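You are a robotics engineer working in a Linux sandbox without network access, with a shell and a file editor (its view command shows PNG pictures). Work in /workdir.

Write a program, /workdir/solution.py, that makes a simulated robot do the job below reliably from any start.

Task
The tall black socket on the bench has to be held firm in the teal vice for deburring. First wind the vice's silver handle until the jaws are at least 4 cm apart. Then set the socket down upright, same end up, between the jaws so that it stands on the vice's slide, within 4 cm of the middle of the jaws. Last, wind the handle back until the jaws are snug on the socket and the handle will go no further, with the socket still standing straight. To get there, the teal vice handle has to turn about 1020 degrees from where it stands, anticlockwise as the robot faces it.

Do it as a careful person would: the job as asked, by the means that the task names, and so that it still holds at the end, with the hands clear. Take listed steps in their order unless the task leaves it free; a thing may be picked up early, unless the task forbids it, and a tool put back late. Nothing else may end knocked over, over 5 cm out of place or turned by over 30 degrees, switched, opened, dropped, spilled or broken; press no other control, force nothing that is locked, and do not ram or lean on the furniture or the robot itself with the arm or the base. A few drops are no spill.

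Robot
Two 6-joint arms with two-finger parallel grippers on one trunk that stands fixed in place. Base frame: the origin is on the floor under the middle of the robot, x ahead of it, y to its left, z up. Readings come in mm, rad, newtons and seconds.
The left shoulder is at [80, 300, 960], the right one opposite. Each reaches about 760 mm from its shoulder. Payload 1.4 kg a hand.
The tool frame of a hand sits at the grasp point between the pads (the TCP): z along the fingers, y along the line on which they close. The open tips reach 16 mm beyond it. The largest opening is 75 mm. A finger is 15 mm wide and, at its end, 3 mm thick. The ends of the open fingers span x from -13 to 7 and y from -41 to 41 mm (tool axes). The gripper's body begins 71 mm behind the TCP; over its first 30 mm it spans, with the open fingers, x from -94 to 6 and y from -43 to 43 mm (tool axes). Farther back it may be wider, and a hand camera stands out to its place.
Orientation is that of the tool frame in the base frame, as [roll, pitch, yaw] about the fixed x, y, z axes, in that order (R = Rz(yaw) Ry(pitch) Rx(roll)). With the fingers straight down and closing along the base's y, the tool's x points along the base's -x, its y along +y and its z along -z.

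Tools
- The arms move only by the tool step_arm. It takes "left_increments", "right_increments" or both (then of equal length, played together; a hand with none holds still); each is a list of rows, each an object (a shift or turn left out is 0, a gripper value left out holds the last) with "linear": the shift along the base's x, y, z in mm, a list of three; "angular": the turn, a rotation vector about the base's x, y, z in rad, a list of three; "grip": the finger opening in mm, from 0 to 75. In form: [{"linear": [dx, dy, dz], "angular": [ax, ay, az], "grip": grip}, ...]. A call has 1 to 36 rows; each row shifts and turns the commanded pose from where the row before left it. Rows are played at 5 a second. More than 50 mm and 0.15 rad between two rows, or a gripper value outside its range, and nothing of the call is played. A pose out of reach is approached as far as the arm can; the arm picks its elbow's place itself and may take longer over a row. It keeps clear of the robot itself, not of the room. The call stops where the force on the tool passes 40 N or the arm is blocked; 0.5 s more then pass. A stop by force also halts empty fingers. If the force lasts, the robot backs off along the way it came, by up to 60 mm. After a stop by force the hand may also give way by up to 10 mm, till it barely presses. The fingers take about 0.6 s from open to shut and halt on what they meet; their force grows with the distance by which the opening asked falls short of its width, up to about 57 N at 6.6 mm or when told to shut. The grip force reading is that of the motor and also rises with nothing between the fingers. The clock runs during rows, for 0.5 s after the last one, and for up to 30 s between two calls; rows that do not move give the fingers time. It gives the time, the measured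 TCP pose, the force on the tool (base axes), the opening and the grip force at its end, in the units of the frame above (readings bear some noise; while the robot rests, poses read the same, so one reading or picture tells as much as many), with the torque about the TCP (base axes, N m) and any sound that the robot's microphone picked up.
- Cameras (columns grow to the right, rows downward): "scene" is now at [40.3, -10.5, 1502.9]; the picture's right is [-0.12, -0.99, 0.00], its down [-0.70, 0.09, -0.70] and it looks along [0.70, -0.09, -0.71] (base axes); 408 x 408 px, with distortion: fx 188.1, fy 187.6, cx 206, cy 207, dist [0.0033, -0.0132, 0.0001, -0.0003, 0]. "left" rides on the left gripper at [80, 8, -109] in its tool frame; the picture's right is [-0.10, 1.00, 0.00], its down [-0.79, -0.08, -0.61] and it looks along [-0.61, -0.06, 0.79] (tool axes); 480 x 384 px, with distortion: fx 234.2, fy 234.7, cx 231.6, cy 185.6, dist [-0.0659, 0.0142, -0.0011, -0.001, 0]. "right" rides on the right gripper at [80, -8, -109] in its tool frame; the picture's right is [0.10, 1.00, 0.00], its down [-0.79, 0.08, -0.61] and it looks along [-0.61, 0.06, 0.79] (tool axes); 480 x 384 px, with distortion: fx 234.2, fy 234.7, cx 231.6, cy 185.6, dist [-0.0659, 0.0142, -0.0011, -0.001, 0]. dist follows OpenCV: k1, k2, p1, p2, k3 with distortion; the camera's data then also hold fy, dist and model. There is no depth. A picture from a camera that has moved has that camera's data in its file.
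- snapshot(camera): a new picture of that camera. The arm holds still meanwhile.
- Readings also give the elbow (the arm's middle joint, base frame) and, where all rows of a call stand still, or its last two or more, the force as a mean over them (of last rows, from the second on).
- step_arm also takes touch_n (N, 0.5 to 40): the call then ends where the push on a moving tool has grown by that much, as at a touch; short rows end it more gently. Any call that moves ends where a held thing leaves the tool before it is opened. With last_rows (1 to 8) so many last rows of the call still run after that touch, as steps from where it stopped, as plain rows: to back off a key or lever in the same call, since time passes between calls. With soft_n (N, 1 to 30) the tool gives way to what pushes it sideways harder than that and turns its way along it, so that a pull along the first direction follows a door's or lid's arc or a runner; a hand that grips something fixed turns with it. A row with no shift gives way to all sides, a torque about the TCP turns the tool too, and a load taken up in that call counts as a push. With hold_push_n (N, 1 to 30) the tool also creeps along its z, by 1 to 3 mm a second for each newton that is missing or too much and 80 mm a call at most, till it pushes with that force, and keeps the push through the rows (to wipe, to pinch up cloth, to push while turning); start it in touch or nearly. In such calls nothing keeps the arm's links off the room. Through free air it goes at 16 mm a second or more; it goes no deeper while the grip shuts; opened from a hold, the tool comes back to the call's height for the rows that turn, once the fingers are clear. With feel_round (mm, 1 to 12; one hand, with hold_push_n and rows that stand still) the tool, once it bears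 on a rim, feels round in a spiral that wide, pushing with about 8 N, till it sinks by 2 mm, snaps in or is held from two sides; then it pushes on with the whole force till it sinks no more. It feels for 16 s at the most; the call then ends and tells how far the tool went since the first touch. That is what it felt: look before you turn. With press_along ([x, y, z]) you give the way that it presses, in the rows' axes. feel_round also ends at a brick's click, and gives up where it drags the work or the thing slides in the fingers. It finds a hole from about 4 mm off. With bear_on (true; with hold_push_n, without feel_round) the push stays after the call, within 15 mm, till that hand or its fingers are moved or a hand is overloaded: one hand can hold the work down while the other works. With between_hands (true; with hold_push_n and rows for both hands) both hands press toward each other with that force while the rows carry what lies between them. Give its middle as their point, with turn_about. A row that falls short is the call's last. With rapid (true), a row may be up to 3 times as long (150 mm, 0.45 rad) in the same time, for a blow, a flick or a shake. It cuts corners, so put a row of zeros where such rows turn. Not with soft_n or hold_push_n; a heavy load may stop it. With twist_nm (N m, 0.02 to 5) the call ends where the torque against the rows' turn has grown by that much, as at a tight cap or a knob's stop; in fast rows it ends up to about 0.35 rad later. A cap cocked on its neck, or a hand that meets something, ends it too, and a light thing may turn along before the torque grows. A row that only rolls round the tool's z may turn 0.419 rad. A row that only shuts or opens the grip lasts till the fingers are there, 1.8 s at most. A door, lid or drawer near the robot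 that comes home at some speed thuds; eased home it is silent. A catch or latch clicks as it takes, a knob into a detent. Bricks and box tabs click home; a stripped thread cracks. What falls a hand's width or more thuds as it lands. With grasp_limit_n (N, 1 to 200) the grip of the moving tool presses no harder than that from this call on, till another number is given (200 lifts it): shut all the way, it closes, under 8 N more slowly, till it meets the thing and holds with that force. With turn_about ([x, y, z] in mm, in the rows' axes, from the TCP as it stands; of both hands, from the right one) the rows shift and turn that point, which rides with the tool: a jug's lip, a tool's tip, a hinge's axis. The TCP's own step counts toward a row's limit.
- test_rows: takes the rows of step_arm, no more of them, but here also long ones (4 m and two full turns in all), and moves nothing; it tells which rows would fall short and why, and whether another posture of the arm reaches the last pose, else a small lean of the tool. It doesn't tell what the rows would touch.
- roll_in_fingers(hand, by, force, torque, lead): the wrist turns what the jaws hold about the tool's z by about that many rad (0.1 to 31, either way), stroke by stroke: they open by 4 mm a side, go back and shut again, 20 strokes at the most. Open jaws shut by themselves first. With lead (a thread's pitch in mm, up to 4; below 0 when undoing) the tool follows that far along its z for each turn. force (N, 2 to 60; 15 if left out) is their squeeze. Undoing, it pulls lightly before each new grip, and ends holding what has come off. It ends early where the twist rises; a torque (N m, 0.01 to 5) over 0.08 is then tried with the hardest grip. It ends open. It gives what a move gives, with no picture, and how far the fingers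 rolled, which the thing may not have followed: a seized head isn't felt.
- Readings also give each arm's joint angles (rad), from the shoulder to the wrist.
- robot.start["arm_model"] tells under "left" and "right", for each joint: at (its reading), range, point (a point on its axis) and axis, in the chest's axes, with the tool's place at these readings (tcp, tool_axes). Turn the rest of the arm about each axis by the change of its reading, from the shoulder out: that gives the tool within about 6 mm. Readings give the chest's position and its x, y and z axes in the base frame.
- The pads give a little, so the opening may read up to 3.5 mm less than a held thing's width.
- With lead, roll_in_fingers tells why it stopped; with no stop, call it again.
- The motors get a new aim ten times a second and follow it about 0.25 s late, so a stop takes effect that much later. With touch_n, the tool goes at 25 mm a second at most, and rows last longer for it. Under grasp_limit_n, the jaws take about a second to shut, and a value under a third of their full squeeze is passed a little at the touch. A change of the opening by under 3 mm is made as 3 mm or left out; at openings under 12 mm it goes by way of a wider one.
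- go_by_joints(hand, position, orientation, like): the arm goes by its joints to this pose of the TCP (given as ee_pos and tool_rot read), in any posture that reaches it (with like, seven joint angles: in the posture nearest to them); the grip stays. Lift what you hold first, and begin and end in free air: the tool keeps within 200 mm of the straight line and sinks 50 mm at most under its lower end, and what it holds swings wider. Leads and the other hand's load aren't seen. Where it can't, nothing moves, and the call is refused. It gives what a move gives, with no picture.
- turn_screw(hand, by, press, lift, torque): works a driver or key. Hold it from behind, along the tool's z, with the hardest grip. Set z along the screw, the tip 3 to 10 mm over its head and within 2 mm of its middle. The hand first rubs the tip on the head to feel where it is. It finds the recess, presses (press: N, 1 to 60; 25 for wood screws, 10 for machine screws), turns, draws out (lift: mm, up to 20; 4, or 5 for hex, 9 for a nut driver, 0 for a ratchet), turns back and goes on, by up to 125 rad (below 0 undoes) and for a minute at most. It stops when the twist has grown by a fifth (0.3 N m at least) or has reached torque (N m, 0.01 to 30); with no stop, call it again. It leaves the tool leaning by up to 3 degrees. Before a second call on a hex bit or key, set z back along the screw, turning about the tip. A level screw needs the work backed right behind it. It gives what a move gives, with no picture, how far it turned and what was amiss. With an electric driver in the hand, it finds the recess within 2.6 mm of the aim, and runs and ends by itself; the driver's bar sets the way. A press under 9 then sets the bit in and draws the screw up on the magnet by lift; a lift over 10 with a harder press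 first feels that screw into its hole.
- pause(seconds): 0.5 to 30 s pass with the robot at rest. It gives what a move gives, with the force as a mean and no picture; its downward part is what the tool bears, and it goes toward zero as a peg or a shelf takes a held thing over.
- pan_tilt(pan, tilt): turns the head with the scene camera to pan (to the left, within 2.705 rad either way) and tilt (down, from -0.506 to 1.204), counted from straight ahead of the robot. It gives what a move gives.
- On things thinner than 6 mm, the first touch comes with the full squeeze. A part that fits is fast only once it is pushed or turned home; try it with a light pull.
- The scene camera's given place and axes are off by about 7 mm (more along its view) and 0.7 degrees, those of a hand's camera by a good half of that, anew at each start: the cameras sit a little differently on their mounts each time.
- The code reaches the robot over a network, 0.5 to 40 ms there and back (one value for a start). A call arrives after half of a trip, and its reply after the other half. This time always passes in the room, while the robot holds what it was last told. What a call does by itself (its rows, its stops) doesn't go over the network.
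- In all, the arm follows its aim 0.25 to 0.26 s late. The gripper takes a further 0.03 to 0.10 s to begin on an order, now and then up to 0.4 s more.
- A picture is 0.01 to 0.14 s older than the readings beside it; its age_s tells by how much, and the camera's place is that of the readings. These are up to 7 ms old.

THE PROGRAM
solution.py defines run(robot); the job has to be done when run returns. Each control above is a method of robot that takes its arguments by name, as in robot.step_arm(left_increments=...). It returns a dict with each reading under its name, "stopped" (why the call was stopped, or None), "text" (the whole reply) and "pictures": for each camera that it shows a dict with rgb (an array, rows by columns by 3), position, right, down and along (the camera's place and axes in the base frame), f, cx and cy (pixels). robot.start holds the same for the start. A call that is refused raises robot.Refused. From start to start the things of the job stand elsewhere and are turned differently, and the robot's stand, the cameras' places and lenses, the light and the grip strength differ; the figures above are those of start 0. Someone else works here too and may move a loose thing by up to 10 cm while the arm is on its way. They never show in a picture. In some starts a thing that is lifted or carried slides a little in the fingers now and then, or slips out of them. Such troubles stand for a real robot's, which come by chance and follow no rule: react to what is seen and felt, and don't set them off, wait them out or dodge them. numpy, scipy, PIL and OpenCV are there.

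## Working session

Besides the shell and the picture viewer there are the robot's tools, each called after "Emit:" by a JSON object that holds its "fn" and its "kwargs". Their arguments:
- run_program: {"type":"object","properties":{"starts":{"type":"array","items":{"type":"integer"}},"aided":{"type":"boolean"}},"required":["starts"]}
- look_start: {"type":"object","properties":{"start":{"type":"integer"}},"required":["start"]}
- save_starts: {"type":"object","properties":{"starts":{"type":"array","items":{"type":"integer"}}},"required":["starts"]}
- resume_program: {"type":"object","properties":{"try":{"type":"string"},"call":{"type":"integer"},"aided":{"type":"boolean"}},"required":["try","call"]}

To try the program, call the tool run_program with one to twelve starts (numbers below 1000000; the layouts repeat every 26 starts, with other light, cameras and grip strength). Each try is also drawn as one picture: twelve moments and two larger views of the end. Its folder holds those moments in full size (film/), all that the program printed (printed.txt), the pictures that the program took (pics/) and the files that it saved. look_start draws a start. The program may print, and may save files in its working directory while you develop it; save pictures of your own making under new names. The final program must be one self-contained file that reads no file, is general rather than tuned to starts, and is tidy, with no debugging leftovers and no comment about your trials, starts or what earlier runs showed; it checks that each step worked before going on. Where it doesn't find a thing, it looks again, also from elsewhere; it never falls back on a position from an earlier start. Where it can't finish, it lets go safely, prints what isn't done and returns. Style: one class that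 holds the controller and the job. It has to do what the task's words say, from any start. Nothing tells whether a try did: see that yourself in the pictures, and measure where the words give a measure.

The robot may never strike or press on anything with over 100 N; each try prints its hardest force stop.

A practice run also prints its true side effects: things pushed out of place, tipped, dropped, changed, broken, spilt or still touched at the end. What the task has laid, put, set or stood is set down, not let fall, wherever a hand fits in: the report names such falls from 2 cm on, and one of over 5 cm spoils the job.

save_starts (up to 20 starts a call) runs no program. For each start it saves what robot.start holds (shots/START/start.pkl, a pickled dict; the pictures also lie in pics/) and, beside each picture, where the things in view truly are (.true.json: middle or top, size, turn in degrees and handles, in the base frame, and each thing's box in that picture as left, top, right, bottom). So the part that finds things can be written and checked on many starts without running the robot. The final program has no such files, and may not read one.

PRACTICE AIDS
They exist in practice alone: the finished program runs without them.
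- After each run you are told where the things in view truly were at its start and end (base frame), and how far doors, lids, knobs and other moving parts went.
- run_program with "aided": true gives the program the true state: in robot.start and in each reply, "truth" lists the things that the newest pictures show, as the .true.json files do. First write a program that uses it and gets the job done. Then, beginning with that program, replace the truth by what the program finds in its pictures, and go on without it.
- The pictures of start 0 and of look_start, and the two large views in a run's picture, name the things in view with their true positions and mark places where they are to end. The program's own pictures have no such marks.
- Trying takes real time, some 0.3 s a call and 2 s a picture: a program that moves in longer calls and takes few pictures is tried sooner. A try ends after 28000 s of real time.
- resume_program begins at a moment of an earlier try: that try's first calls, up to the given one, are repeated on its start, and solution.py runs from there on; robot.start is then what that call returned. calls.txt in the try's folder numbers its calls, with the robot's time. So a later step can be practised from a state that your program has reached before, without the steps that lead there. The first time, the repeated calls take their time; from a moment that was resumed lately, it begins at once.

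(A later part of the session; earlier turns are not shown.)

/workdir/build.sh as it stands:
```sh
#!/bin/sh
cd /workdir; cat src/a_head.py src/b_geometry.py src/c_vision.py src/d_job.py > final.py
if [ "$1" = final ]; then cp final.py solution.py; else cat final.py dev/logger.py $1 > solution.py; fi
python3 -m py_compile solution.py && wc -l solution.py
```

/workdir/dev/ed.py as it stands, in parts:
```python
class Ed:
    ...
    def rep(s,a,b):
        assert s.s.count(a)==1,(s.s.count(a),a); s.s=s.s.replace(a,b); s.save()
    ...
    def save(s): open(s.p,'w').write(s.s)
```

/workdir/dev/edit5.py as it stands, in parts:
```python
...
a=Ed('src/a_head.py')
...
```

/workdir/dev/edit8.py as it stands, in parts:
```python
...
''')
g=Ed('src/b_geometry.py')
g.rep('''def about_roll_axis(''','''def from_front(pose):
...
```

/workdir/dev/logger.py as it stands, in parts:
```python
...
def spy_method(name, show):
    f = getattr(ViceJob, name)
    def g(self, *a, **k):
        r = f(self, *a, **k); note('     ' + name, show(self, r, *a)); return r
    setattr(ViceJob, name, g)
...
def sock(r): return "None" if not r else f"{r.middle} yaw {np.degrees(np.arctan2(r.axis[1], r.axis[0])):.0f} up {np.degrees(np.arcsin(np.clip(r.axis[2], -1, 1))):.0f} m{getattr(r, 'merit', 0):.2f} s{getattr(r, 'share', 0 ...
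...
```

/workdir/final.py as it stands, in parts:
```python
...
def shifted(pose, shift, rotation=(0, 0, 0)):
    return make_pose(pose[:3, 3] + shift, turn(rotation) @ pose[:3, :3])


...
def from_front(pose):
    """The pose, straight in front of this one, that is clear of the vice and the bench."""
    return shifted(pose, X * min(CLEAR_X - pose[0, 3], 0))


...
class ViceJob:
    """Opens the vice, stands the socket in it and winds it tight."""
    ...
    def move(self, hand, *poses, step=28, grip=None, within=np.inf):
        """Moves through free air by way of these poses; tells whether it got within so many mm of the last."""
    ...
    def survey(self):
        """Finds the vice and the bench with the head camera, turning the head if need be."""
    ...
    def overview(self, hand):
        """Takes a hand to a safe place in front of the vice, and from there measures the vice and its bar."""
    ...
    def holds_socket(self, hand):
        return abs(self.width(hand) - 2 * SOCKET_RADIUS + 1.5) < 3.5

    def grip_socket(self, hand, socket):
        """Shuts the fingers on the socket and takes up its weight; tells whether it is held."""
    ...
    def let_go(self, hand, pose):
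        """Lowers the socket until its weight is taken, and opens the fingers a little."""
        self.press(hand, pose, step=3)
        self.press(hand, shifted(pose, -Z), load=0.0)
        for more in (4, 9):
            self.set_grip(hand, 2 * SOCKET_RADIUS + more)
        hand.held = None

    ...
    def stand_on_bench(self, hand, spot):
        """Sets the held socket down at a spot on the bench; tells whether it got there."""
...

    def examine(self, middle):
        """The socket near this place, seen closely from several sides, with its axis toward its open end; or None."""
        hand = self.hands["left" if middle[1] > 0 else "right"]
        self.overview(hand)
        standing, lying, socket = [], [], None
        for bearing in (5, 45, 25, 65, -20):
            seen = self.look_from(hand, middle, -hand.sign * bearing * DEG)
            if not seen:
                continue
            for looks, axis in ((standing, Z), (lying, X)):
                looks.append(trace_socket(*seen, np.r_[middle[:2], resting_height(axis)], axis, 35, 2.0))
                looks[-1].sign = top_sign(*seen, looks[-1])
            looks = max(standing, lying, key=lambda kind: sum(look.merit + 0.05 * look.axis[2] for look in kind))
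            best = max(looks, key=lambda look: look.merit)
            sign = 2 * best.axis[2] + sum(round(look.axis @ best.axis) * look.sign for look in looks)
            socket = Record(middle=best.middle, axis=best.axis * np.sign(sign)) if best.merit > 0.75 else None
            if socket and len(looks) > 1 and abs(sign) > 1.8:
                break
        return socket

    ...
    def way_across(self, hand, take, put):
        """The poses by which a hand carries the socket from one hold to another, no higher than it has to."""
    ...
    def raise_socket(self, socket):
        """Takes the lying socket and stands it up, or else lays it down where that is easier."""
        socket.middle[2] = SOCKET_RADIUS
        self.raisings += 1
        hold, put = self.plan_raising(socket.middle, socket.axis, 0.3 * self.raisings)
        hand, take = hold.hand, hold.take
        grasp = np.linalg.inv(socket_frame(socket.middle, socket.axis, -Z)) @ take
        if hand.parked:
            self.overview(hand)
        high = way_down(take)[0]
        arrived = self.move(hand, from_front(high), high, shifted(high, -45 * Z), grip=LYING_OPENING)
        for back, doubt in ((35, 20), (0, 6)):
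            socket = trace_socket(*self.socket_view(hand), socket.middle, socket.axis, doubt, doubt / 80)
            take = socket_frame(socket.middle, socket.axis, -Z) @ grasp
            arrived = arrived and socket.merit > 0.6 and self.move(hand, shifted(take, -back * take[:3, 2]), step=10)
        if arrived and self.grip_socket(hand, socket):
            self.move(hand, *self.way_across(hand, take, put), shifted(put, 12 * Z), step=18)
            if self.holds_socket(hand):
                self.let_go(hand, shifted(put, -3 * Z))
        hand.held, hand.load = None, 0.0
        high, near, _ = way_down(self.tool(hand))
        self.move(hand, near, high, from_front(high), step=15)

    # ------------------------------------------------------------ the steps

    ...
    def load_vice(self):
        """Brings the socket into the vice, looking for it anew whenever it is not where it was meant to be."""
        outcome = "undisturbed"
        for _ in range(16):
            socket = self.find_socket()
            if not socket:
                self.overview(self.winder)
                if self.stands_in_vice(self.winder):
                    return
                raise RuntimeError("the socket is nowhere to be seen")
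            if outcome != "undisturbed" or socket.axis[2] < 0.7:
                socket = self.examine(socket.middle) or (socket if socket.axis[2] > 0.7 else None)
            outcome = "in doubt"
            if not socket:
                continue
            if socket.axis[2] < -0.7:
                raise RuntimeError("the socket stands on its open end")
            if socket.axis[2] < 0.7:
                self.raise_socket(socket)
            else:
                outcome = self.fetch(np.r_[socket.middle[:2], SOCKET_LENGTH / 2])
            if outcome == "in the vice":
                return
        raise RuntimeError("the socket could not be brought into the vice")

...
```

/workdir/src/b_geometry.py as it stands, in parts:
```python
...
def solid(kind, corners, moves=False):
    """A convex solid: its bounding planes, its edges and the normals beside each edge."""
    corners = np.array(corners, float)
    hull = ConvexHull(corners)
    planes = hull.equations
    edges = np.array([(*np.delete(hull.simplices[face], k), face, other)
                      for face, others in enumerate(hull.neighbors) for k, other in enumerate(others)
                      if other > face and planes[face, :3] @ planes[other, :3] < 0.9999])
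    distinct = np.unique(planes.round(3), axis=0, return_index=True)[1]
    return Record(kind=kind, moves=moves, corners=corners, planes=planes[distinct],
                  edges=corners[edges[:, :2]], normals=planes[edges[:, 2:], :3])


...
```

```bash
cd /workdir && ls runs | tail -15; ls runs/022_start17; cat runs/022_start17/printed.txt | grep -v "^{" | tail -5 | cut -c1-400; cat dev/logger.py; cat dev/x3.py; cat dev/n2.sh
```

```text
021_start4
021_start5
021_start6
022_start1
022_start12
022_start13
022_start15
022_start17
022_start19
022_start24
022_start49
022_start6
022_start7
022_start8
022_start9
calls.txt
film
film.png
log.pkl
notes.txt
pics
printed.txt
solution.py
RESULT [ -56.7 -166.8   37.5] yaw 0 up 90 m0.00 s0.00 0


# ---- development logger
import pickle, traceback
np.set_printoptions(precision=1, suppress=True, linewidth=200)
LOG, NOTES = [], []
def note(*a):
    NOTES.append(f"{len(LOG):3d} " + " ".join(f"{x:.2f}" if isinstance(x, float) else str(x) for x in a))
class Spy:
    def __init__(s, robot): s.r = robot; s.start = robot.start; s.Refused = robot.Refused; s.truth = {t['name']: t for t in robot.start.get('truth', [])}; s.job = None; H = s.truth.get('teal vice handle'); s.O = H and np.array([H['pivot'][0] + 110, H['pivot'][1], 840.])
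    def __getattr__(s, name):
        def call(**k):
            r = getattr(s.r, name)(**k)
            tag = "/".join(f.name for f in traceback.extract_stack() if hasattr(ViceJob, f.name) and f.name not in ('run', 'play', 'drive'))
            j = s.job; state = None
            if j is not None and j.frame is not None:
                state = pickle.dumps(dict(frame=j.frame, gap=j.gap, bar=j.bar, bench_edge=j.bench_edge, hands=j.hands, first_bar=j.first_bar, gap_looks=j.gap_looks))
            LOG.append((name, tag, k, dict(r), state))
            for t in r.get('truth', []): s.truth[t['name']] = t
            tr = ""
            if s.truth and 'truth' in r:
                H = s.truth['teal vice handle']; O = s.O; now = {t['name'] for t in r['truth']}
                if 'impact socket' in now: S = s.truth['impact socket']; tr += f" S{np.array(S['centre']) - O} t{S['tilt']}"
                if 'teal vice handle' in now: tr += f" H{H['now']:.0f}"
            if name == 'step_arm' and j is not None and j.frame is not None:
                side = next(iter(k)).split('_')[0]; h = j.hands[side]; j.readings = r
                g = arm_pose(h.arm, h.goal)[0] if hasattr(h, 'goal') else j.read_pose(h); p = j.read_pose(h)
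                note(tag, side[0], f"t{r['time_s']:.0f} at{j.tool(h)[:3, 3]} miss{(p - g)[:3, 3]}{np.degrees(turn_between(g, p))} el{r[side + '_joint angles'][3]:.2f} w{r[side + '_grip_width']}" + tr,
                     *([r['stopped']] if r['stopped'] else []), *[l for l in r['text'].split('\n') if 'out of reach' in l or 'sound' in l or 'hear' in l or 'leant' in l or 'left the' in l])
            else: note(tag, name, k, tr)
            return r
        return call
def spy_on(name, show):
    f = globals()[name]
    def g(*a, **k):
        r = f(*a, **k); note('     ' + name, show(r, *a, **k)); return r
    globals()[name] = g
def spy_method(name, show):
    f = getattr(ViceJob, name)
    def g(self, *a, **k):
        r = f(self, *a, **k); note('     ' + name, show(self, r, *a)); return r
    setattr(ViceJob, name, g)
spy_on('fit_mount', lambda r, v, m, o: f"{(r[0] - m)[:3, 3]} {r[1]:.2f}")
spy_on('fit_vice', lambda r, v, c, g, *a, **k: f"share {r.share:.2f} d{(r.camera - c)[:3, 3]}{np.degrees(turn_between(c, r.camera))} gap {g:.1f}>{r.gap:.1f}")
spy_on('fit_bar', lambda r, *a: f"{r[0] / DEG:.0f} {r[1]:.2f}")
def sock(r): return "None" if not r else f"{r.middle} yaw {np.degrees(np.arctan2(r.axis[1], r.axis[0])):.0f} up {np.degrees(np.arcsin(np.clip(r.axis[2], -1, 1))):.0f} m{getattr(r, 'merit', 0):.2f} s{getattr(r, 'share', 0):.2f}"
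spy_on('locate_socket', lambda r, *a, **k: sock(r))
spy_on('trace_socket', lambda r, *a, **k: sock(r))
spy_on('top_sign', lambda r, *a, **k: f'{r:.2f}')
spy_method('find_socket', lambda s, r: sock(r))
spy_method('examine', lambda s, r, m: sock(r))
spy_method('follow_held', lambda s, r, h, v: f"{h.held.middle} {np.degrees(np.arctan2(-h.held.axis[2], -h.held.axis[0])):.0f}")
spy_method('plan_raising', lambda s, r, m, t, k: f"{r[0].hand.side} ease {r[0].merit:.2f} grasp {r[0].grasp[:3, 3]} lean {np.degrees(np.arcsin(-r[0].grasp[2, 2])):.0f} pitch {np.degrees(np.arcsin(-r[0].take[2, 2])):.0f} put {r[1][:3, 3]} pitch {np.degrees(np.arcsin(-r[1][2, 2])):.0f}")
spy_method('plan', lambda s, r, m: f"{r[0].side} {r[1] / DEG:.0f} {r[2]}")
def run(robot):
    spy = Spy(robot)
    try:
        spy.job = job = ViceJob(spy); job.run()
    except Exception:
        note(traceback.format_exc()); print(traceback.format_exc())
    finally:
        open('notes.txt', 'w').write("\n".join(NOTES) + "\n"); pickle.dump((dict(robot.start), LOG), open('log.pkl', 'wb'))

def trial(self):
    self.survey(); self.overview(self.winder)
    socket = self.find_socket(); self.overview(self.plan(socket.middle)[0])
    hand, pitch, _ = self.plan(socket.middle)
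    rng = np.random.default_rng(int(self.robot.start['pictures']['scene']['rgb'].sum()))
    if self.pick(hand, socket.middle, pitch):
        pose = self.as_read(hand, self.carry_pose(hand, hand.held.source + (5, 70, 100)))
        play = self.play; k = int(rng.integers(1, 3))
        def dropping(hand, rows):
            rows[k]['grip'] = 50.0; return play(hand, rows)
        self.play = dropping; self.drive(hand, [pose], 28); del self.play
    hand.held, hand.load = None, 0.0
    for _ in range(6):
        socket = self.find_socket(); socket = socket and self.examine(socket.middle)
        if not socket or abs(socket.axis[2]) > 0.7: break
        self.raise_socket(socket)
    print('RESULT', sock(socket), self.robot.truth['impact socket'].get('tilt'))
ViceJob.run = trial
#!/bin/bash
# n2.sh run from to [width]: short notes
awk -v a=$2 -v b=$3 '$1>=a && $1<=b' /workdir/runs/$1/notes.txt | grep -v "fit_vice\|fit_bar\|/park\|overview" | sed -E "s/(load|close|open)_vice\///; s/miss\[[^]]*\]\[[^]]*\] //; s/\/?(socket_view\/)?(hand|scene)_view snapshot \{'camera': '([a-z]+)'\}/ PIC/; s/ +/ /g; s/\[ /[/g; s/ H[0-9]+//; s/raise_socket/rs/" | cut -c1-${4:-130}
```

```bash
cd /workdir && ./build.sh
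```

```text
1379 solution.py
```

Emit:
{"fn": "run_program", "kwargs": {"starts": [38,39,40,46,3,36,21,52,53,56], "aided": true}}

```text
start 38: the program ran to its end; ended at 561 s after 287 calls; force stops 0; side effects: none; picture: runs/023_start38/film.png
truly, at the start (base frame, mm): teal vice handle middle [583.0, 120.0, 915.0], turned to 1620.0 degrees (shut 0.0, open 2880.0); impact socket middle [660.0, -100.0, 877.0], turned -90.0 degrees; socket middle [650.0, 301.0, 859.0], turned -90.0 degrees; teal vice jaw middle [672.0, 120.0, 930.0], slid to 27.0 (shut 0.0, open 48.0)
truly, at the end (base frame, mm): teal vice handle middle [578.0, 120.0, 915.0], turned to 1925.0 degrees (shut 0.0, open 2880.0); impact socket middle [675.0, 120.0, 974.0], turned 75.0 degrees; socket middle [491.0, 672.0, 949.0], turned -101.0 degrees
truly, parts that move: teal vice handle turns from 0 (shut) to 2880 (open) degrees: 1620 at the start, 1617.3 to 2789.8 on the way, 1925 at the end; teal vice jaw slides from 0 (shut) to 48 (open) mm: 27 at the start, 27 to 46.5 on the way, 32.1 at the end
The socket stands clamped in the vice.

start 39: the program ran to its end; ended at 388 s after 206 calls; force stops 0; side effects: none; picture: runs/023_start39/film.png
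truly, at the start (base frame, mm): teal vice handle middle [533.0, 120.0, 915.0], turned to 1620.0 degrees (shut 0.0, open 2880.0); impact socket middle [610.0, -100.0, 877.0], turned -90.0 degrees; socket middle [600.0, 301.0, 859.0], turned -90.0 degrees; teal vice jaw middle [622.0, 120.0, 930.0], slid to 27.0 (shut 0.0, open 48.0)
truly, at the end (base frame, mm): teal vice handle middle [528.0, 120.0, 915.0], turned to 1925.2 degrees (shut 0.0, open 2880.0); impact socket middle [625.0, 120.0, 974.0], turned -75.0 degrees; socket middle [441.0, 672.0, 949.0], turned -101.0 degrees; socket middle [600.0, 301.0, 859.0], turned -90.0 degrees
truly, parts that move: teal vice handle turns from 0 (shut) to 2880 (open) degrees: 1620 at the start, 1617.7 to 2793.1 on the way, 1925.2 at the end; teal vice jaw slides from 0 (shut) to 48 (open) mm: 27 at the start, 27 to 46.6 on the way, 32.1 at the end
The socket stands clamped in the vice.

start 40: the program ran to its end; ended at 376 s after 201 calls; force stops 0; side effects: none; picture: runs/023_start40/film.png
truly, at the start (base frame, mm): teal vice handle middle [533.0, 120.0, 915.0], turned to 1620.0 degrees (shut 0.0, open 2880.0); impact socket middle [610.0, -100.0, 877.0], turned -90.0 degrees; socket middle [600.0, 301.0, 859.0], turned -90.0 degrees; teal vice jaw middle [622.0, 120.0, 930.0], slid to 27.0 (shut 0.0, open 48.0)
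truly, at the end (base frame, mm): teal vice handle middle [528.0, 120.0, 915.0], turned to 1926.0 degrees (shut 0.0, open 2880.0); impact socket middle [625.0, 123.0, 974.0], turned -75.0 degrees; socket middle [441.0, 672.0, 949.0], turned -101.0 degrees; socket middle [600.0, 301.0, 859.0], turned -90.0 degrees
truly, parts that move: teal vice handle turns from 0 (shut) to 2880 (open) degrees: 1620 at the start, 1616.9 to 2789.1 on the way, 1926 at the end; teal vice jaw slides from 0 (shut) to 48 (open) mm: 27 at the start, 26.9 to 46.5 on the way, 32.1 at the end
The socket stands clamped in the vice.

start 46: the program ran to its end; ended at 414 s after 224 calls; force stops 0; side effects: none; picture: runs/023_start46/film.png
truly, at the start (base frame, mm): teal vice handle middle [533.0, 70.0, 915.0], turned to 1620.0 degrees (shut 0.0, open 2880.0); impact socket middle [610.0, -150.0, 877.0], turned -90.0 degrees; teal vice jaws top [630.0, 70.0, 937.0], turned -90.0 degrees; socket middle [600.0, 251.0, 859.0], turned -90.0 degrees; teal vice jaw middle [622.0, 70.0, 930.0], slid to 27.0 (shut 0.0, open 48.0)
truly, at the end (base frame, mm): teal vice handle middle [528.0, 70.0, 915.0], turned to 1925.3 degrees (shut 0.0, open 2880.0); impact socket middle [625.0, 72.0, 974.0], turned -75.0 degrees; teal vice jaws top [630.0, 70.0, 937.0], turned -90.0 degrees; socket middle [600.0, 251.0, 859.0], turned -90.0 degrees; moving half of the red hose pliers middle [447.0, 766.0, 936.0], turned to 0.0 degrees (shut 0.0, open 30.0); hose pliers middle [463.0, 758.0, 936.0], turned -85.0 degrees
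truly, parts that move: teal vice handle turns from 0 (shut) to 2880 (open) degrees: 1620 at the start, 1617.8 to 2790.7 on the way, 1925.3 at the end; teal vice jaw slides from 0 (shut) to 48 (open) mm: 27 at the start, 27 to 46.5 on the way, 32.1 at the end; moving half of the red hose pliers turns from 0 (shut) to 30 (open) degrees: 0 at the start, 0 to 0 on the way, 0 at the end
The socket stands clamped in the vice.

start 3: the program ran to its end; ended at 405 s after 220 calls; force stops 0; side effects: none; picture: runs/023_start3/film.png
truly, at the start (base frame, mm): teal vice handle middle [533.0, 20.0, 915.0], turned to 1620.0 degrees (shut 0.0, open 2880.0); impact socket middle [610.0, -200.0, 877.0], turned -90.0 degrees; teal vice jaws top [630.0, 20.0, 937.0], turned -90.0 degrees; socket middle [600.0, 201.0, 859.0], turned -90.0 degrees; teal vice jaw middle [622.0, 20.0, 930.0], slid to 27.0 (shut 0.0, open 48.0)
truly, at the end (base frame, mm): teal vice handle middle [528.0, 20.0, 915.0], turned to 1925.8 degrees (shut 0.0, open 2880.0); impact socket middle [625.0, 19.0, 974.0], turned -75.0 degrees; teal vice jaws top [630.0, 20.0, 937.0], turned -90.0 degrees; socket middle [441.0, 572.0, 949.0], turned -101.0 degrees; moving half of the red hose pliers middle [447.0, 716.0, 936.0], turned to 0.0 degrees (shut 0.0, open 30.0); hose pliers middle [463.0, 708.0, 936.0], turned -85.0 degrees; socket middle [600.0, 201.0, 859.0], turned -90.0 degrees
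truly, parts that move: teal vice handle turns from 0 (shut) to 2880 (open) degrees: 1620 at the start, 1620 to 2789.4 on the way, 1925.8 at the end; teal vice jaw slides from 0 (shut) to 48 (open) mm: 27 at the start, 27 to 46.5 on the way, 32.1 at the end; moving half of the red hose pliers turns from 0 (shut) to 30 (open) degrees: 0 at the start, 0 to 0 on the way, 0 at the end
The socket stands clamped in the vice.

start 36: the program ran to its end; ended at 377 s after 203 calls; force stops 0; side effects: none; picture: runs/023_start36/film.png
truly, at the start (base frame, mm): teal vice handle middle [583.0, 70.0, 915.0], turned to 1620.0 degrees (shut 0.0, open 2880.0); impact socket middle [660.0, -150.0, 877.0], turned -90.0 degrees; socket middle [650.0, 251.0, 859.0], turned -90.0 degrees; teal vice jaw middle [672.0, 70.0, 930.0], slid to 27.0 (shut 0.0, open 48.0)
truly, at the end (base frame, mm): teal vice handle middle [578.0, 70.0, 915.0], turned to 1925.1 degrees (shut 0.0, open 2880.0); impact socket middle [675.0, 69.0, 974.0], turned -75.0 degrees; socket middle [491.0, 622.0, 949.0], turned -101.0 degrees
truly, parts that move: teal vice handle turns from 0 (shut) to 2880 (open) degrees: 1620 at the start, 1616.7 to 2790.6 on the way, 1925.1 at the end; teal vice jaw slides from 0 (shut) to 48 (open) mm: 27 at the start, 26.9 to 46.5 on the way, 32.1 at the end
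The socket stands clamped in the vice.

start 21: the program ran to its end; ended at 427 s after 228 calls; force stops 0; side effects: none; picture: runs/023_start21/film.png
truly, at the start (base frame, mm): teal vice handle middle [633.0, 70.0, 915.0], turned to 1620.0 degrees (shut 0.0, open 2880.0); impact socket middle [710.0, -150.0, 877.0], turned -90.0 degrees; socket middle [700.0, 251.0, 859.0], turned -90.0 degrees; teal vice jaw middle [722.0, 70.0, 930.0], slid to 27.0 (shut 0.0, open 48.0)
truly, at the end (base frame, mm): teal vice handle middle [628.0, 70.0, 915.0], turned to 1925.8 degrees (shut 0.0, open 2880.0); impact socket middle [725.0, 70.0, 974.0], turned -75.0 degrees; socket middle [541.0, 622.0, 949.0], turned -101.0 degrees
truly, parts that move: teal vice handle turns from 0 (shut) to 2880 (open) degrees: 1620 at the start, 1617.4 to 2790.4 on the way, 1925.8 at the end; teal vice jaw slides from 0 (shut) to 48 (open) mm: 27 at the start, 27 to 46.5 on the way, 32.1 at the end
The socket stands clamped in the vice.

start 52: the program ran to its end; ended at 438 s after 237 calls; force stops 0; side effects: none; picture: runs/023_start52/film.png
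truly, at the start (base frame, mm): teal vice handle middle [633.0, 70.0, 915.0], turned to 1620.0 degrees (shut 0.0, open 2880.0); impact socket middle [710.0, -150.0, 877.0], turned -90.0 degrees; teal vice jaws top [729.0, 70.0, 937.0], turned -90.0 degrees; socket middle [700.0, 251.0, 859.0], turned -90.0 degrees; teal vice jaw middle [722.0, 70.0, 930.0], slid to 27.0 (shut 0.0, open 48.0)
truly, at the end (base frame, mm): teal vice handle middle [628.0, 70.0, 915.0], turned to 1924.9 degrees (shut 0.0, open 2880.0); impact socket middle [725.0, 72.0, 974.0], turned -75.0 degrees; socket middle [541.0, 622.0, 949.0], turned -101.0 degrees
truly, parts that move: teal vice handle turns from 0 (shut) to 2880 (open) degrees: 1620 at the start, 1620 to 2791.3 on the way, 1924.9 at the end; teal vice jaw slides from 0 (shut) to 48 (open) mm: 27 at the start, 27 to 46.5 on the way, 32.1 at the end
The socket stands clamped in the vice.

start 53: the program ran to its end; ended at 423 s after 220 calls; force stops 0; side effects: none; picture: runs/023_start53/film.png
truly, at the start (base frame, mm): teal vice handle middle [633.0, 70.0, 915.0], turned to 1620.0 degrees (shut 0.0, open 2880.0); impact socket middle [710.0, -150.0, 877.0], turned -90.0 degrees; socket middle [700.0, 251.0, 859.0], turned -90.0 degrees; teal vice jaw middle [722.0, 70.0, 930.0], slid to 27.0 (shut 0.0, open 48.0)
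truly, at the end (base frame, mm): teal vice handle middle [628.0, 70.0, 915.0], turned to 1925.9 degrees (shut 0.0, open 2880.0); impact socket middle [725.0, 69.0, 974.0], turned -75.0 degrees; socket middle [541.0, 622.0, 949.0], turned -101.0 degrees
truly, parts that move: teal vice handle turns from 0 (shut) to 2880 (open) degrees: 1620 at the start, 1613.4 to 2789.2 on the way, 1925.9 at the end; teal vice jaw slides from 0 (shut) to 48 (open) mm: 27 at the start, 26.9 to 46.5 on the way, 32.1 at the end
The socket stands clamped in the vice.

start 56: the program ran to its end; ended at 393 s after 217 calls; force stops 0; side effects: none; picture: runs/023_start56/film.png
truly, at the start (base frame, mm): teal vice handle middle [633.0, 20.0, 915.0], turned to 1620.0 degrees (shut 0.0, open 2880.0); impact socket middle [710.0, -200.0, 877.0], turned -90.0 degrees; teal vice jaws top [729.0, 20.0, 937.0], turned -90.0 degrees; socket middle [700.0, 201.0, 859.0], turned -90.0 degrees; teal vice jaw middle [722.0, 20.0, 930.0], slid to 27.0 (shut 0.0, open 48.0)
truly, at the end (base frame, mm): teal vice handle middle [628.0, 20.0, 915.0], turned to 1925.2 degrees (shut 0.0, open 2880.0); impact socket middle [725.0, 22.0, 974.0], turned -75.0 degrees; teal vice jaws top [729.0, 20.0, 937.0], turned -90.0 degrees; socket middle [541.0, 572.0, 949.0], turned -101.0 degrees
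truly, parts that move: teal vice handle turns from 0 (shut) to 2880 (open) degrees: 1620 at the start, 1620 to 2789.7 on the way, 1925.2 at the end; teal vice jaw slides from 0 (shut) to 48 (open) mm: 27 at the start, 27 to 46.5 on the way, 32.1 at the end
The socket stands clamped in the vice.
```

```bash
cd /workdir && dev/n2.sh 023_start38 75 230 150 | grep -v "follow_held\|wind" | head -120
```

```text
 82 leave_handle/move r t166 at[-187.1 -0.9 27.8] el1.51 w39.7 S[-33. -220. 37.] t0
 86 find_socket PIC S[-33. -220. 37.] t0
 86 find_socket [-31.4 -224. 37.5] yaw 0 up 90 m1.00 s0.00
 86 plan left 9 None
 88 plan left 12 None
 89 fetch/pick/move l t180 at[-105.9 -176.5 90.4] el1.66 w74.9 S[-33. -220. 37.] t0
 90 fetch/pick PIC S[-33. -220. 37.] t0
 90 locate_socket [-27.8 -223.4 41.8] yaw 73 up 88 m0.00 s1.00
 91 fetch/pick/move l t183 at[-62.9 -203.8 81.2] el1.34 w74.9 S[-33. -220. 37.] t0
 92 fetch/pick PIC S[-33. -220. 37.] t0
 92 locate_socket [-28.4 -220.1 42.6] yaw 65 up 89 m0.00 s0.94
 93 fetch/pick/move l t185 at[-32.7 -218.7 73.6] el1.07 w74.9 S[-33. -220. 37.] t0
 94 fetch/pick PIC S[-33. -220. 37.] t0
 94 locate_socket [-27.9 -219.2 43.4] yaw 54 up 88 m0.00 s0.94
 95 fetch/pick/move l t186 at[-32.4 -219.2 73.3] el1.06 w74.9 S[-33. -220. 37.] t0
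 96 fetch/pick PIC S[-33. -220. 37.] t0
 96 locate_socket [-28.2 -219.3 43.5] yaw 52 up 88 m0.00 s0.94
 97 fetch/pick/move l t188 at[-32.3 -218.8 72.3] el1.06 w74.9 S[-33. -220. 37.] t0
 98 fetch/pick PIC S[-33. -220. 37.] t0
 98 locate_socket [-28.1 -219.6 43.7] yaw 67 up 88 m0.00 s0.91
 99 fetch/pick/grip_socket/set_grip l t190 at[-31.7 -217.3 71.6] el1.07 w34.2 S[-33. -221. 38.] t1
100 fetch/pick/grip_socket/press l t192 at[-31. -217.5 73.4] el1.07 w34.2 S[-33. -221. 38.] t1
101 fetch/pick/carry/move l t193 at[-33.2 -217.7 89.4] el1.04 w34.2 S[-35. -219. 52.] t2
102 fetch/insert/carry_to/carry/move l t198 at[-26.1 134.2 217.5] el1.64 w0.0 S[-109. 130. 17.] t101 stopped in row 22 (left hand): the held thing lef
103 fetch/free_hand/move l t200 at[-25.2 134.7 246. ] el1.54 w0.0 S[-109. 130. 17.] t101
106 find_socket PIC S[-109. 130. 17.] t101
106 find_socket [-103.4 128. 17.4] yaw 0 up 0 m0.89 s0.00
109 examine/look_from/move l t212 at[-160.3 132.1 115.1] el1.50 w74.9 S[-109. 130. 17.] t101
110 examine/look_from PIC S[-109. 130. 17.] t101
111 examine/look_from/move l t214 at[-227.8 133.7 117.2] el1.83 w74.9 S[-109. 130. 17.] t101
111 trace_socket [-102.1 134.1 27. ] yaw 0 up 90 m0.72 s0.00
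111 top_sign -1.29
111 trace_socket [-103.1 132.6 17.5] yaw -6 up 0 m0.99 s0.00
111 top_sign 1.01
112 examine/look_from/move l t217 at[-147.2 170.6 115.4] el1.24 w74.9 S[-109. 130. 17.] t101
113 examine/look_from PIC S[-109. 130. 17.] t101
114 examine/look_from/move l t218 at[-230.9 169.1 116.6] el1.71 w74.9 S[-109. 130. 17.] t101
114 trace_socket [-128.3 156.7 30. ] yaw 0 up 90 m0.62 s0.00
114 top_sign 1.00
114 trace_socket [-102.2 130.7 16.8] yaw -13 up 0 m0.95 s0.00
114 top_sign 0.92
114 examine [-103.1 132.6 17.5] yaw -6 up 0 m0.00 s0.00
114 plan_raising left ease 0.72 grasp [-8. 0. -20.] lean -15 pitch 75 put [-96.5 151.7 25. ] pitch 67
115 rs/move l t227 at[-134.6 135.4 110.9] el0.31 w48.0 S[-109. 130. 17.] t101
116 rs PIC S[-109. 130. 17.] t101
116 trace_socket [-104. 133.2 17.5] yaw -6 up 0 m0.99 s0.00
117 rs/move l t229 at[-132.4 137.1 57.7] el0.76 w48.0 S[-109. 130. 17.] t101
118 rs PIC S[-109. 130. 17.] t101
118 trace_socket [-104.8 132.9 16.2] yaw -7 up 0 m0.98 s0.00
119 rs/move l t231 at[-124. 135.8 23.8] el0.81 w48.0 S[-109. 130. 17.] t101
120 rs/grip_socket/set_grip l t233 at[-124. 134.4 23.1] el0.81 w33.3 S[-109. 131. 17.] t101
121 rs/grip_socket/press l t234 at[-123.5 134.1 24. ] el0.81 w33.3 S[-109. 131. 17.] t101
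122 rs/move l t242 at[-118.8 164.9 155.6] el0.60 w33.3 S[-119. 148. 148.] t102
123 rs/move l t245 at[-95.1 149. 33.9] el1.00 w33.3 S[-98. 135. 26.] t101
124 rs/let_go/press l t247 at[-91. 151.4 31.1] el1.02 w33.3 S[-94. 134. 23.] t100
125 rs/let_go/press l t249 at[-91.7 152.1 30. ] el1.04 w33.3 S[-94. 135. 23.] t99
126 rs/let_go/set_grip l t250 at[-94.4 152.3 25.7] el1.04 w39.0 S[-95. 136. 17.] t90
127 rs/let_go/set_grip l t251 at[-96.1 152.6 24.1] el1.04 w44.2 S[-95. 136. 17.] t90
128 rs/move l t256 at[-229.2 162.2 159.8] el1.47 w44.2 S[-95. 136. 17.] t90
130 find_socket PIC S[-95. 136. 17.] t90
130 find_socket [-95.4 132. 17.4] yaw 60 up 0 m0.94 s0.00
133 examine/look_from/move l t267 at[-151.5 135.3 114.2] el1.46 w74.9 S[-95. 136. 17.] t90
134 examine/look_from PIC S[-95. 136. 17.] t90
135 examine/look_from/move l t269 at[-228.8 137.4 119.5] el1.84 w74.9 S[-95. 136. 17.] t90
135 trace_socket [-110.1 161.2 30.8] yaw 0 up 90 m0.47 s0.00
135 top_sign 1.96
135 trace_socket [-95.5 142.5 15.8] yaw 51 up 0 m0.89 s0.00
135 top_sign -0.02
136 examine/look_from/move l t272 at[-135.5 172.8 115.9] el1.15 w74.9 S[-95. 136. 17.] t90
137 examine/look_from PIC S[-95. 136. 17.] t90
138 examine/look_from/move l t274 at[-228.8 170.6 114.2] el1.71 w74.9 S[-95. 136. 17.] t90
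138 trace_socket [-79.8 151.2 35.6] yaw 0 up 90 m0.47 s0.00
138 top_sign -0.83
138 trace_socket [-95.9 140.1 14.7] yaw 56 up 0 m0.93 s0.00
138 top_sign 0.13
139 examine/look_from/move l t276 at[-152.1 161.2 112.7] el1.42 w74.9 S[-95. 136. 17.] t90
140 examine/look_from PIC S[-95. 136. 17.] t90
141 examine/look_from/move l t278 at[-230.4 157.4 115.7] el1.82 w74.9 S[-95. 136. 17.] t90
141 trace_socket [-79.4 160.6 36. ] yaw 0 up 90 m0.52 s0.00
141 top_sign -1.21
141 trace_socket [-93.4 138. 14.2] yaw 48 up 0 m0.93 s0.00
141 top_sign -0.34
142 examine/look_from/move l t281 at[-118.7 188. 114.7] el0.53 w74.9 S[-95. 136. 17.] t90
143 examine/look_from PIC S[-95. 136. 17.] t90
144 examine/look_from/move l t283 at[-227.9 180.6 113.3] el1.51 w74.9 S[-95. 136. 17.] t90
144 trace_socket [-76.9 141.4 46.5] yaw 0 up 90 m0.55 s0.00
144 top_sign -2.01
144 trace_socket [-99.2 141. 15.3] yaw 55 up 0 m0.92 s0.00
144 top_sign 0.24
145 examine/look_from/move l t287 at[-148.6 112.1 115.5] el1.32 w74.9 S[-95. 136. 17.] t90
146 examine/look_from PIC S[-95. 136. 17.] t90
147 examine/look_from/move l t289 at[-227.8 112.3 114.9] el1.73 w74.9 S[-95. 136. 17.] t90
147 trace_socket [-120. 139.1 30.4] yaw 0 up 90 m0.50 s0.00
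147 top_sign 1.00
147 trace_socket [-87.2 146.5 12.6] yaw 57 up 0 m0.90 s0.00
147 top_sign 1.01
147 examine [-93.4 138. 14.2] yaw 48 up 0 m0.00 s0.00
147 plan_raising left ease 0.49 grasp [-8. 0. 0.] lean 8 pitch 51 put [-70.3 -160.9 37.5] pitch 8
148 rs/move l t295 at[-110.4 159.2 102.6] el0.83 w48.0 S[-95. 136. 17.] t90
149 rs PIC S[-95. 136. 17.] t90
149 trace_socket [-99. 139.2 13. ] yaw 54 up 0 m0.91 s0.00
150 rs/move l t297 at[-117.3 158.9 44.3] el1.22 w48.0 S[-95. 136. 17.] t90
151 rs PIC S[-95. 136. 17.] t90
151 trace_socket [-96.1 136.9 13.8] yaw 56 up 0 m0.81 s0.00
152 rs/move l t299 at[-104.7 144.3 25.5] el1.23 w48.0 S[-95. 136. 17.] t90
153 rs/grip_socket/set_grip l t301 at[-107.5 144.9 23.1] el1.23 w33.6 S[-102. 141. 17.] t90
154 rs/grip_socket/press l t302 at[-107.5 144.7 24.4] el1.22 w33.6 S[-102. 140. 17.] t90
155 rs/move l t310 at[-61.2 7.5 238.3] el1.61 w33.6 S[-53. 0. 234.] t3
156 rs/move l t315 at[-73.6 -160.8 51.2] el1.60 w33.6 S[-66. -166. 44.] t3
157 rs/let_go/press l t317 at[-68.4 -163.2 44.7] el1.58 w33.6 S[-62. -170. 39.] t4
158 rs/let_go/press l t319 at[-69.1 -162.4 42.6] el1.58 w33.6 S[-62. -169. 39.] t5
159 rs/let_go/set_grip l t320 at[-69.7 -162. 40.6] el1.59 w38.7 S[-59. -170. 37.] t0
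160 rs/let_go/set_grip l t321 at[-70.3 -161.6 36.7] el1.59 w43.5 S[-59. -170. 37.] t0
161 rs/move l t326 at[-230.5 -144. 139.1] el2.24 w43.5 S[-59. -170. 37.] t0
163 find_socket PIC S[-59. -170. 37.] t0
163 find_socket [-59.4 -172. 37.5] yaw 0 up 90 m1.00 s0.00
166 examine/look_from/move r t339 at[-120.7 -179.6 115.4] el0.71 w74.6 S[-59. -170. 37.] t0
167 examine/look_from PIC S[-59. -170. 37.] t0
168 examine/look_from/move r t340 at[-231.3 -176.4 113.1] el1.48 w74.6 S[-59. -170. 37.] t0
168 trace_socket [-57.5 -169.7 35.6] yaw 0 up 90 m0.87 s0.00
```

View /workdir/runs/023_start38/film.png

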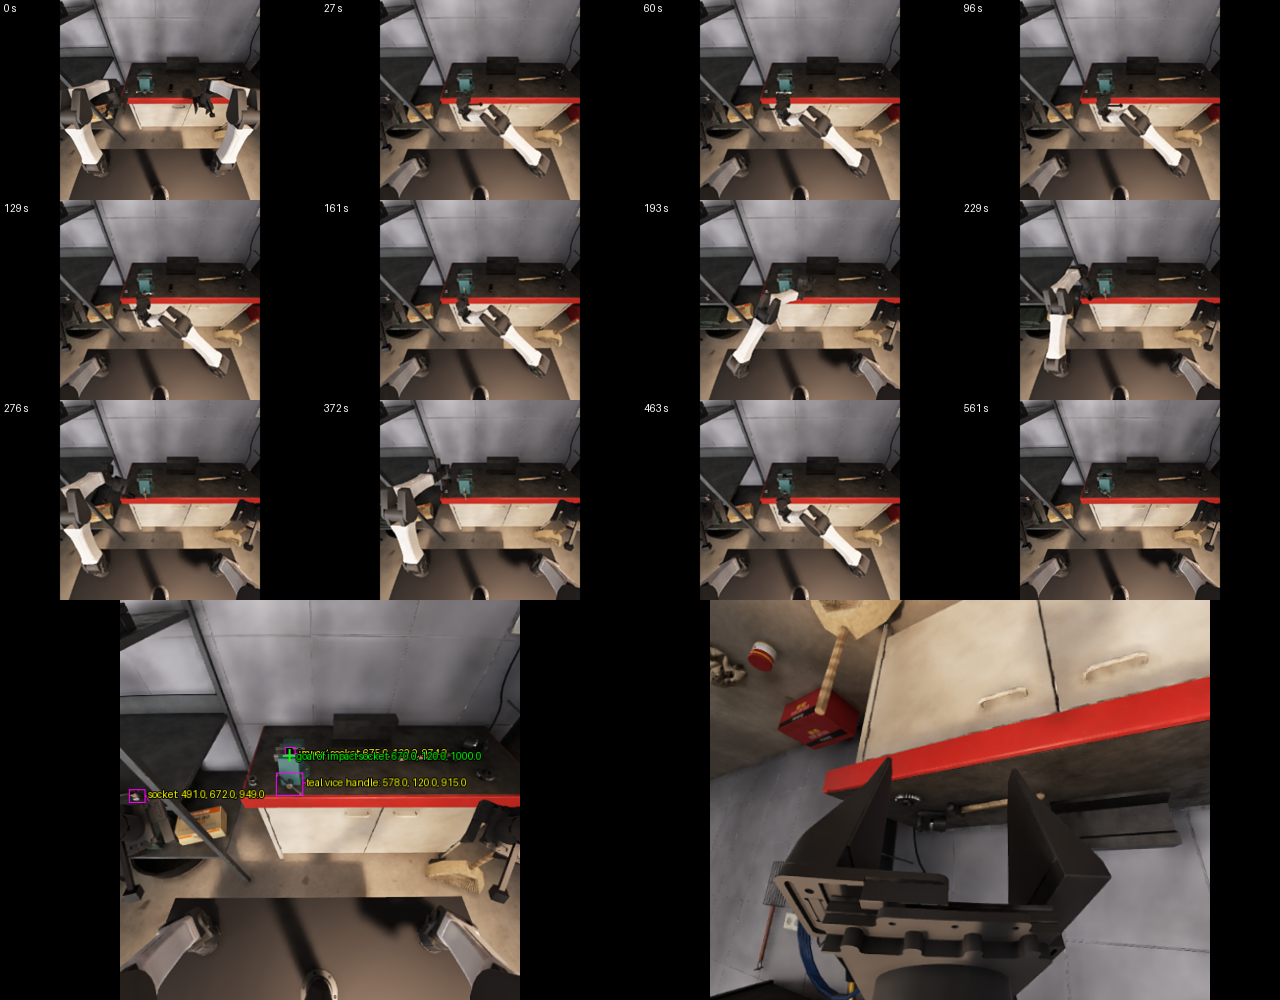

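```bash
cd /workdir && ./build.sh final && awk 'length>120{print FILENAME": "FNR": "length}' solution.py; python3 -m pyflakes solution.py 2>&1 | head; python3 - <<'E'
import ast,re,collections
src=open('/workdir/solution.py').read(); t=ast.parse(src)
names=[n.name for n in ast.walk(t) if isinstance(n,(ast.FunctionDef,ast.ClassDef))]
for n in t.body:
    if isinstance(n,ast.Assign):
        for x in ast.walk(n.targets[0]):
            if isinstance(x,ast.Name): names.append(x.id)
for n in names:
    if len(re.findall(r'\b'+n+r'\b',src))<2: print('unused',n)
# unused args/locals
for f in ast.walk(t):
    if isinstance(f,ast.FunctionDef):
        loads={x.id for x in ast.walk(f) if isinstance(x,ast.Name) and isinstance(x.ctx,ast.Load)}
        st={x.id for x in ast.walk(f) if isinstance(x,ast.Name) and isinstance(x.ctx,ast.Store)}|{a.arg for a in f.args.args}
        u=st-loads-{'_','self'}
        if u: print(f.name,u)
attrs=collections.Counter(x.attr for x in ast.walk(t) if isinstance(x,ast.Attribute) and isinstance(x.ctx,ast.Load))
for c in ast.walk(t):
    if isinstance(c,ast.Call) and getattr(c.func,'id','')=='Record':
        for k in c.keywords:
            if not attrs[k.arg]: print('unread field',k.arg)
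E
grep -n -i "start\b\|trial\|debug\|truth\|open(" solution.py | head -20
```

```text
1317 solution.py
python3.13: No module named pyflakes
unused __init__
unread field corners
108:def rod(start, end, radius, across, sides=16):
110:    other = np.cross(unit(np.subtract(end, start)), across)
112:    return np.vstack([ring + start, ring + end])
325:    def misses(trial):
326:        return ((place(trial) - targets) * normals).sum(1)
392:        for start, end in body.edges[(facing[:, 0] != facing[:, 1]) | (facing.all(1) & sharp)]:
393:            count = int(min(np.linalg.norm(np.subtract(*project(view, camera, np.array([start, end])))) / 3, 50)) + 1
394:            points = start + np.outer((np.arange(count) + 0.5) / count, end - start)
395:            parts.append(np.c_[points, points + unit(end - start), np.full(count, number)])
548:    trials = random.uniform(-1, 1, (8000, 4)) * spread
550:        middles, axes = middle + trials[:, :3], Rotation.from_rotvec(np.outer(trials[:, 3], Z)).apply(axis)
555:        best = np.argsort(((trials / spread) ** 2).sum(1) / 50 - merits)[:60]
557:        trials = np.clip(np.repeat(trials[best], 50, axis=0) + steps, -spread, spread)
635:        self.robot, self.readings = robot, robot.start
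863:        way, shut, start = np.sign(angle), self.width(hand), self.bar
869:            self.note_bar(start + self.roll(hand) - roll)
870:            if not ran or done - way * (self.bar - start) > TIGHT_LAG or self.width(hand) > shut + 2:
```

```bash
cd /workdir && grep -ln "\.corners" dev/*.py; cd dev && python3 - <<'E'
from ed import Ed
import re
e=Ed('src/b_geometry.py')
e.rep("""    return Record(kind=kind, moves=moves, corners=corners, planes=planes[distinct],
                  edges=corners[edges[:, :2]], normals=planes[edges[:, 2:], :3])""","""    return Record(kind=kind, moves=moves, planes=planes[distinct],
                  edges=corners[edges[:, :2]], normals=planes[edges[:, 2:], :3])""")
E
cat ed.py; cd ..; grep -n "corners=" src/b_geometry.py
```

```text
class Ed:
    def __init__(s,p): s.p='/workdir/'+p; s.s=open(s.p).read()
    def rep(s,a,b):
        assert s.s.count(a)==1,(s.s.count(a),a); s.s=s.s.replace(a,b); s.save()
    def between(s,a,b,new):
        assert s.s.count(a)==1,(s.s.count(a),a)
        i=s.s.index(a); j=s.s.index(b,i) if b else len(s.s); s.s=s.s[:i]+new+s.s[j:]; s.save()
    def save(s): open(s.p,'w').write(s.s)
```

```bash
cd /workdir && cp -r src src_v3 && cd dev && python3 - <<'E'
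from ed import Ed
import re
e=Ed('src/c_vision.py')
e.s=re.sub(r'\btrials\b','guesses',e.s); e.s=re.sub(r'\btrial\b','guess',e.s); e.save()
e=Ed('src/d_job.py')
e.rep('''    def examine(self, middle):
        """The socket near this place, seen closely from several sides, with its axis toward its open end; or None."""
''','''    def examine(self, middle, top):
        """The socket near this place, seen closely from several sides, with its axis toward its open end; or None.

        top is the way that the open end is expected to point.
        """
''')
e.rep("sign = 2 * best.axis[2] + sum(","sign = 2 * top @ best.axis + sum(")
e.rep('''        """Takes the lying socket and stands it up, or else lays it down where that is easier."""
''','''        """Stands the lying socket up, or else lays it down where that is easier; tells which way it should point."""
''')
e.rep('''        if arrived and self.grip_socket(hand, socket):
            self.move(hand, *self.way_across(hand, take, put), shifted(put, 12 * Z), step=18)
            if self.holds_socket(hand):
                self.let_go(hand, shifted(put, -3 * Z))
''','''        top = Z
        if arrived and self.grip_socket(hand, socket):
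            self.move(hand, *self.way_across(hand, take, put), shifted(put, 12 * Z), step=18)
            if self.holds_socket(hand):
                top = put[:3, :3] @ hand.held.axis
                self.let_go(hand, shifted(put, -3 * Z))
''')
e.rep('''        self.move(hand, near, high, from_front(high), step=15)
''','''        self.move(hand, near, high, from_front(high), step=15)
        return top
''')
e.rep('''        outcome = "undisturbed"
        for _ in range(16):''','''        outcome, top = "undisturbed", Z
        for _ in range(16):''')
e.rep("self.examine(socket.middle) or","self.examine(socket.middle, top) or")
e.rep('''            outcome = "in doubt"
            if not socket:''','''            outcome, top = "in doubt", Z
            if not socket:''')
e.rep("                self.raise_socket(socket)\n","                top = self.raise_socket(socket)\n")
e=Ed('dev/logger.py')
e.rep("spy_method('examine', lambda s, r, m: sock(r))","spy_method('examine', lambda s, r, m, t: sock(r) + f' expected {t}')")
e=Ed('dev/x3.py')
e.rep("    for _ in range(6):\n","    top = Z\n    for _ in range(6):\n")
e.rep("self.examine(socket.middle)","self.examine(socket.middle, top)")
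e.rep("        self.raise_socket(socket)","        top = self.raise_socket(socket)")
E
cat > x4.py <<'E'

def trial(self):
    self.survey(); self.overview(self.winder)
    rng = np.random.default_rng(int(self.robot.start['pictures']['scene']['rgb'].sum()))
    real, first = self.find_socket, [True]
    def fooled():
        s = real()
        if first:
            first.pop()
            while True:
                a, r = rng.uniform(0, 2 * np.pi), rng.uniform(25, 100)
                d = r * np.array([np.cos(a), np.sin(a), 0])
                if -55 < d[0] < 50 and d[1] < 70: break
            s.middle = s.middle + d; print('fooled by', d)
        return s
    self.find_socket = fooled
    self.insert = lambda hand: self.stand_on_bench(hand, hand.held.source)
    self.stands_in_vice = lambda hand: True
    try: self.load_vice()
    except RuntimeError as e: print('GAVE UP', e)
    print('RESULT', self.robot.truth['impact socket'].get('tilt'))
ViceJob.run = trial
E
cd .. && ./build.sh dev/x4.py && awk 'length>120{print FILENAME": "FNR": "length}' final.py
```

```text
1407 solution.py
```

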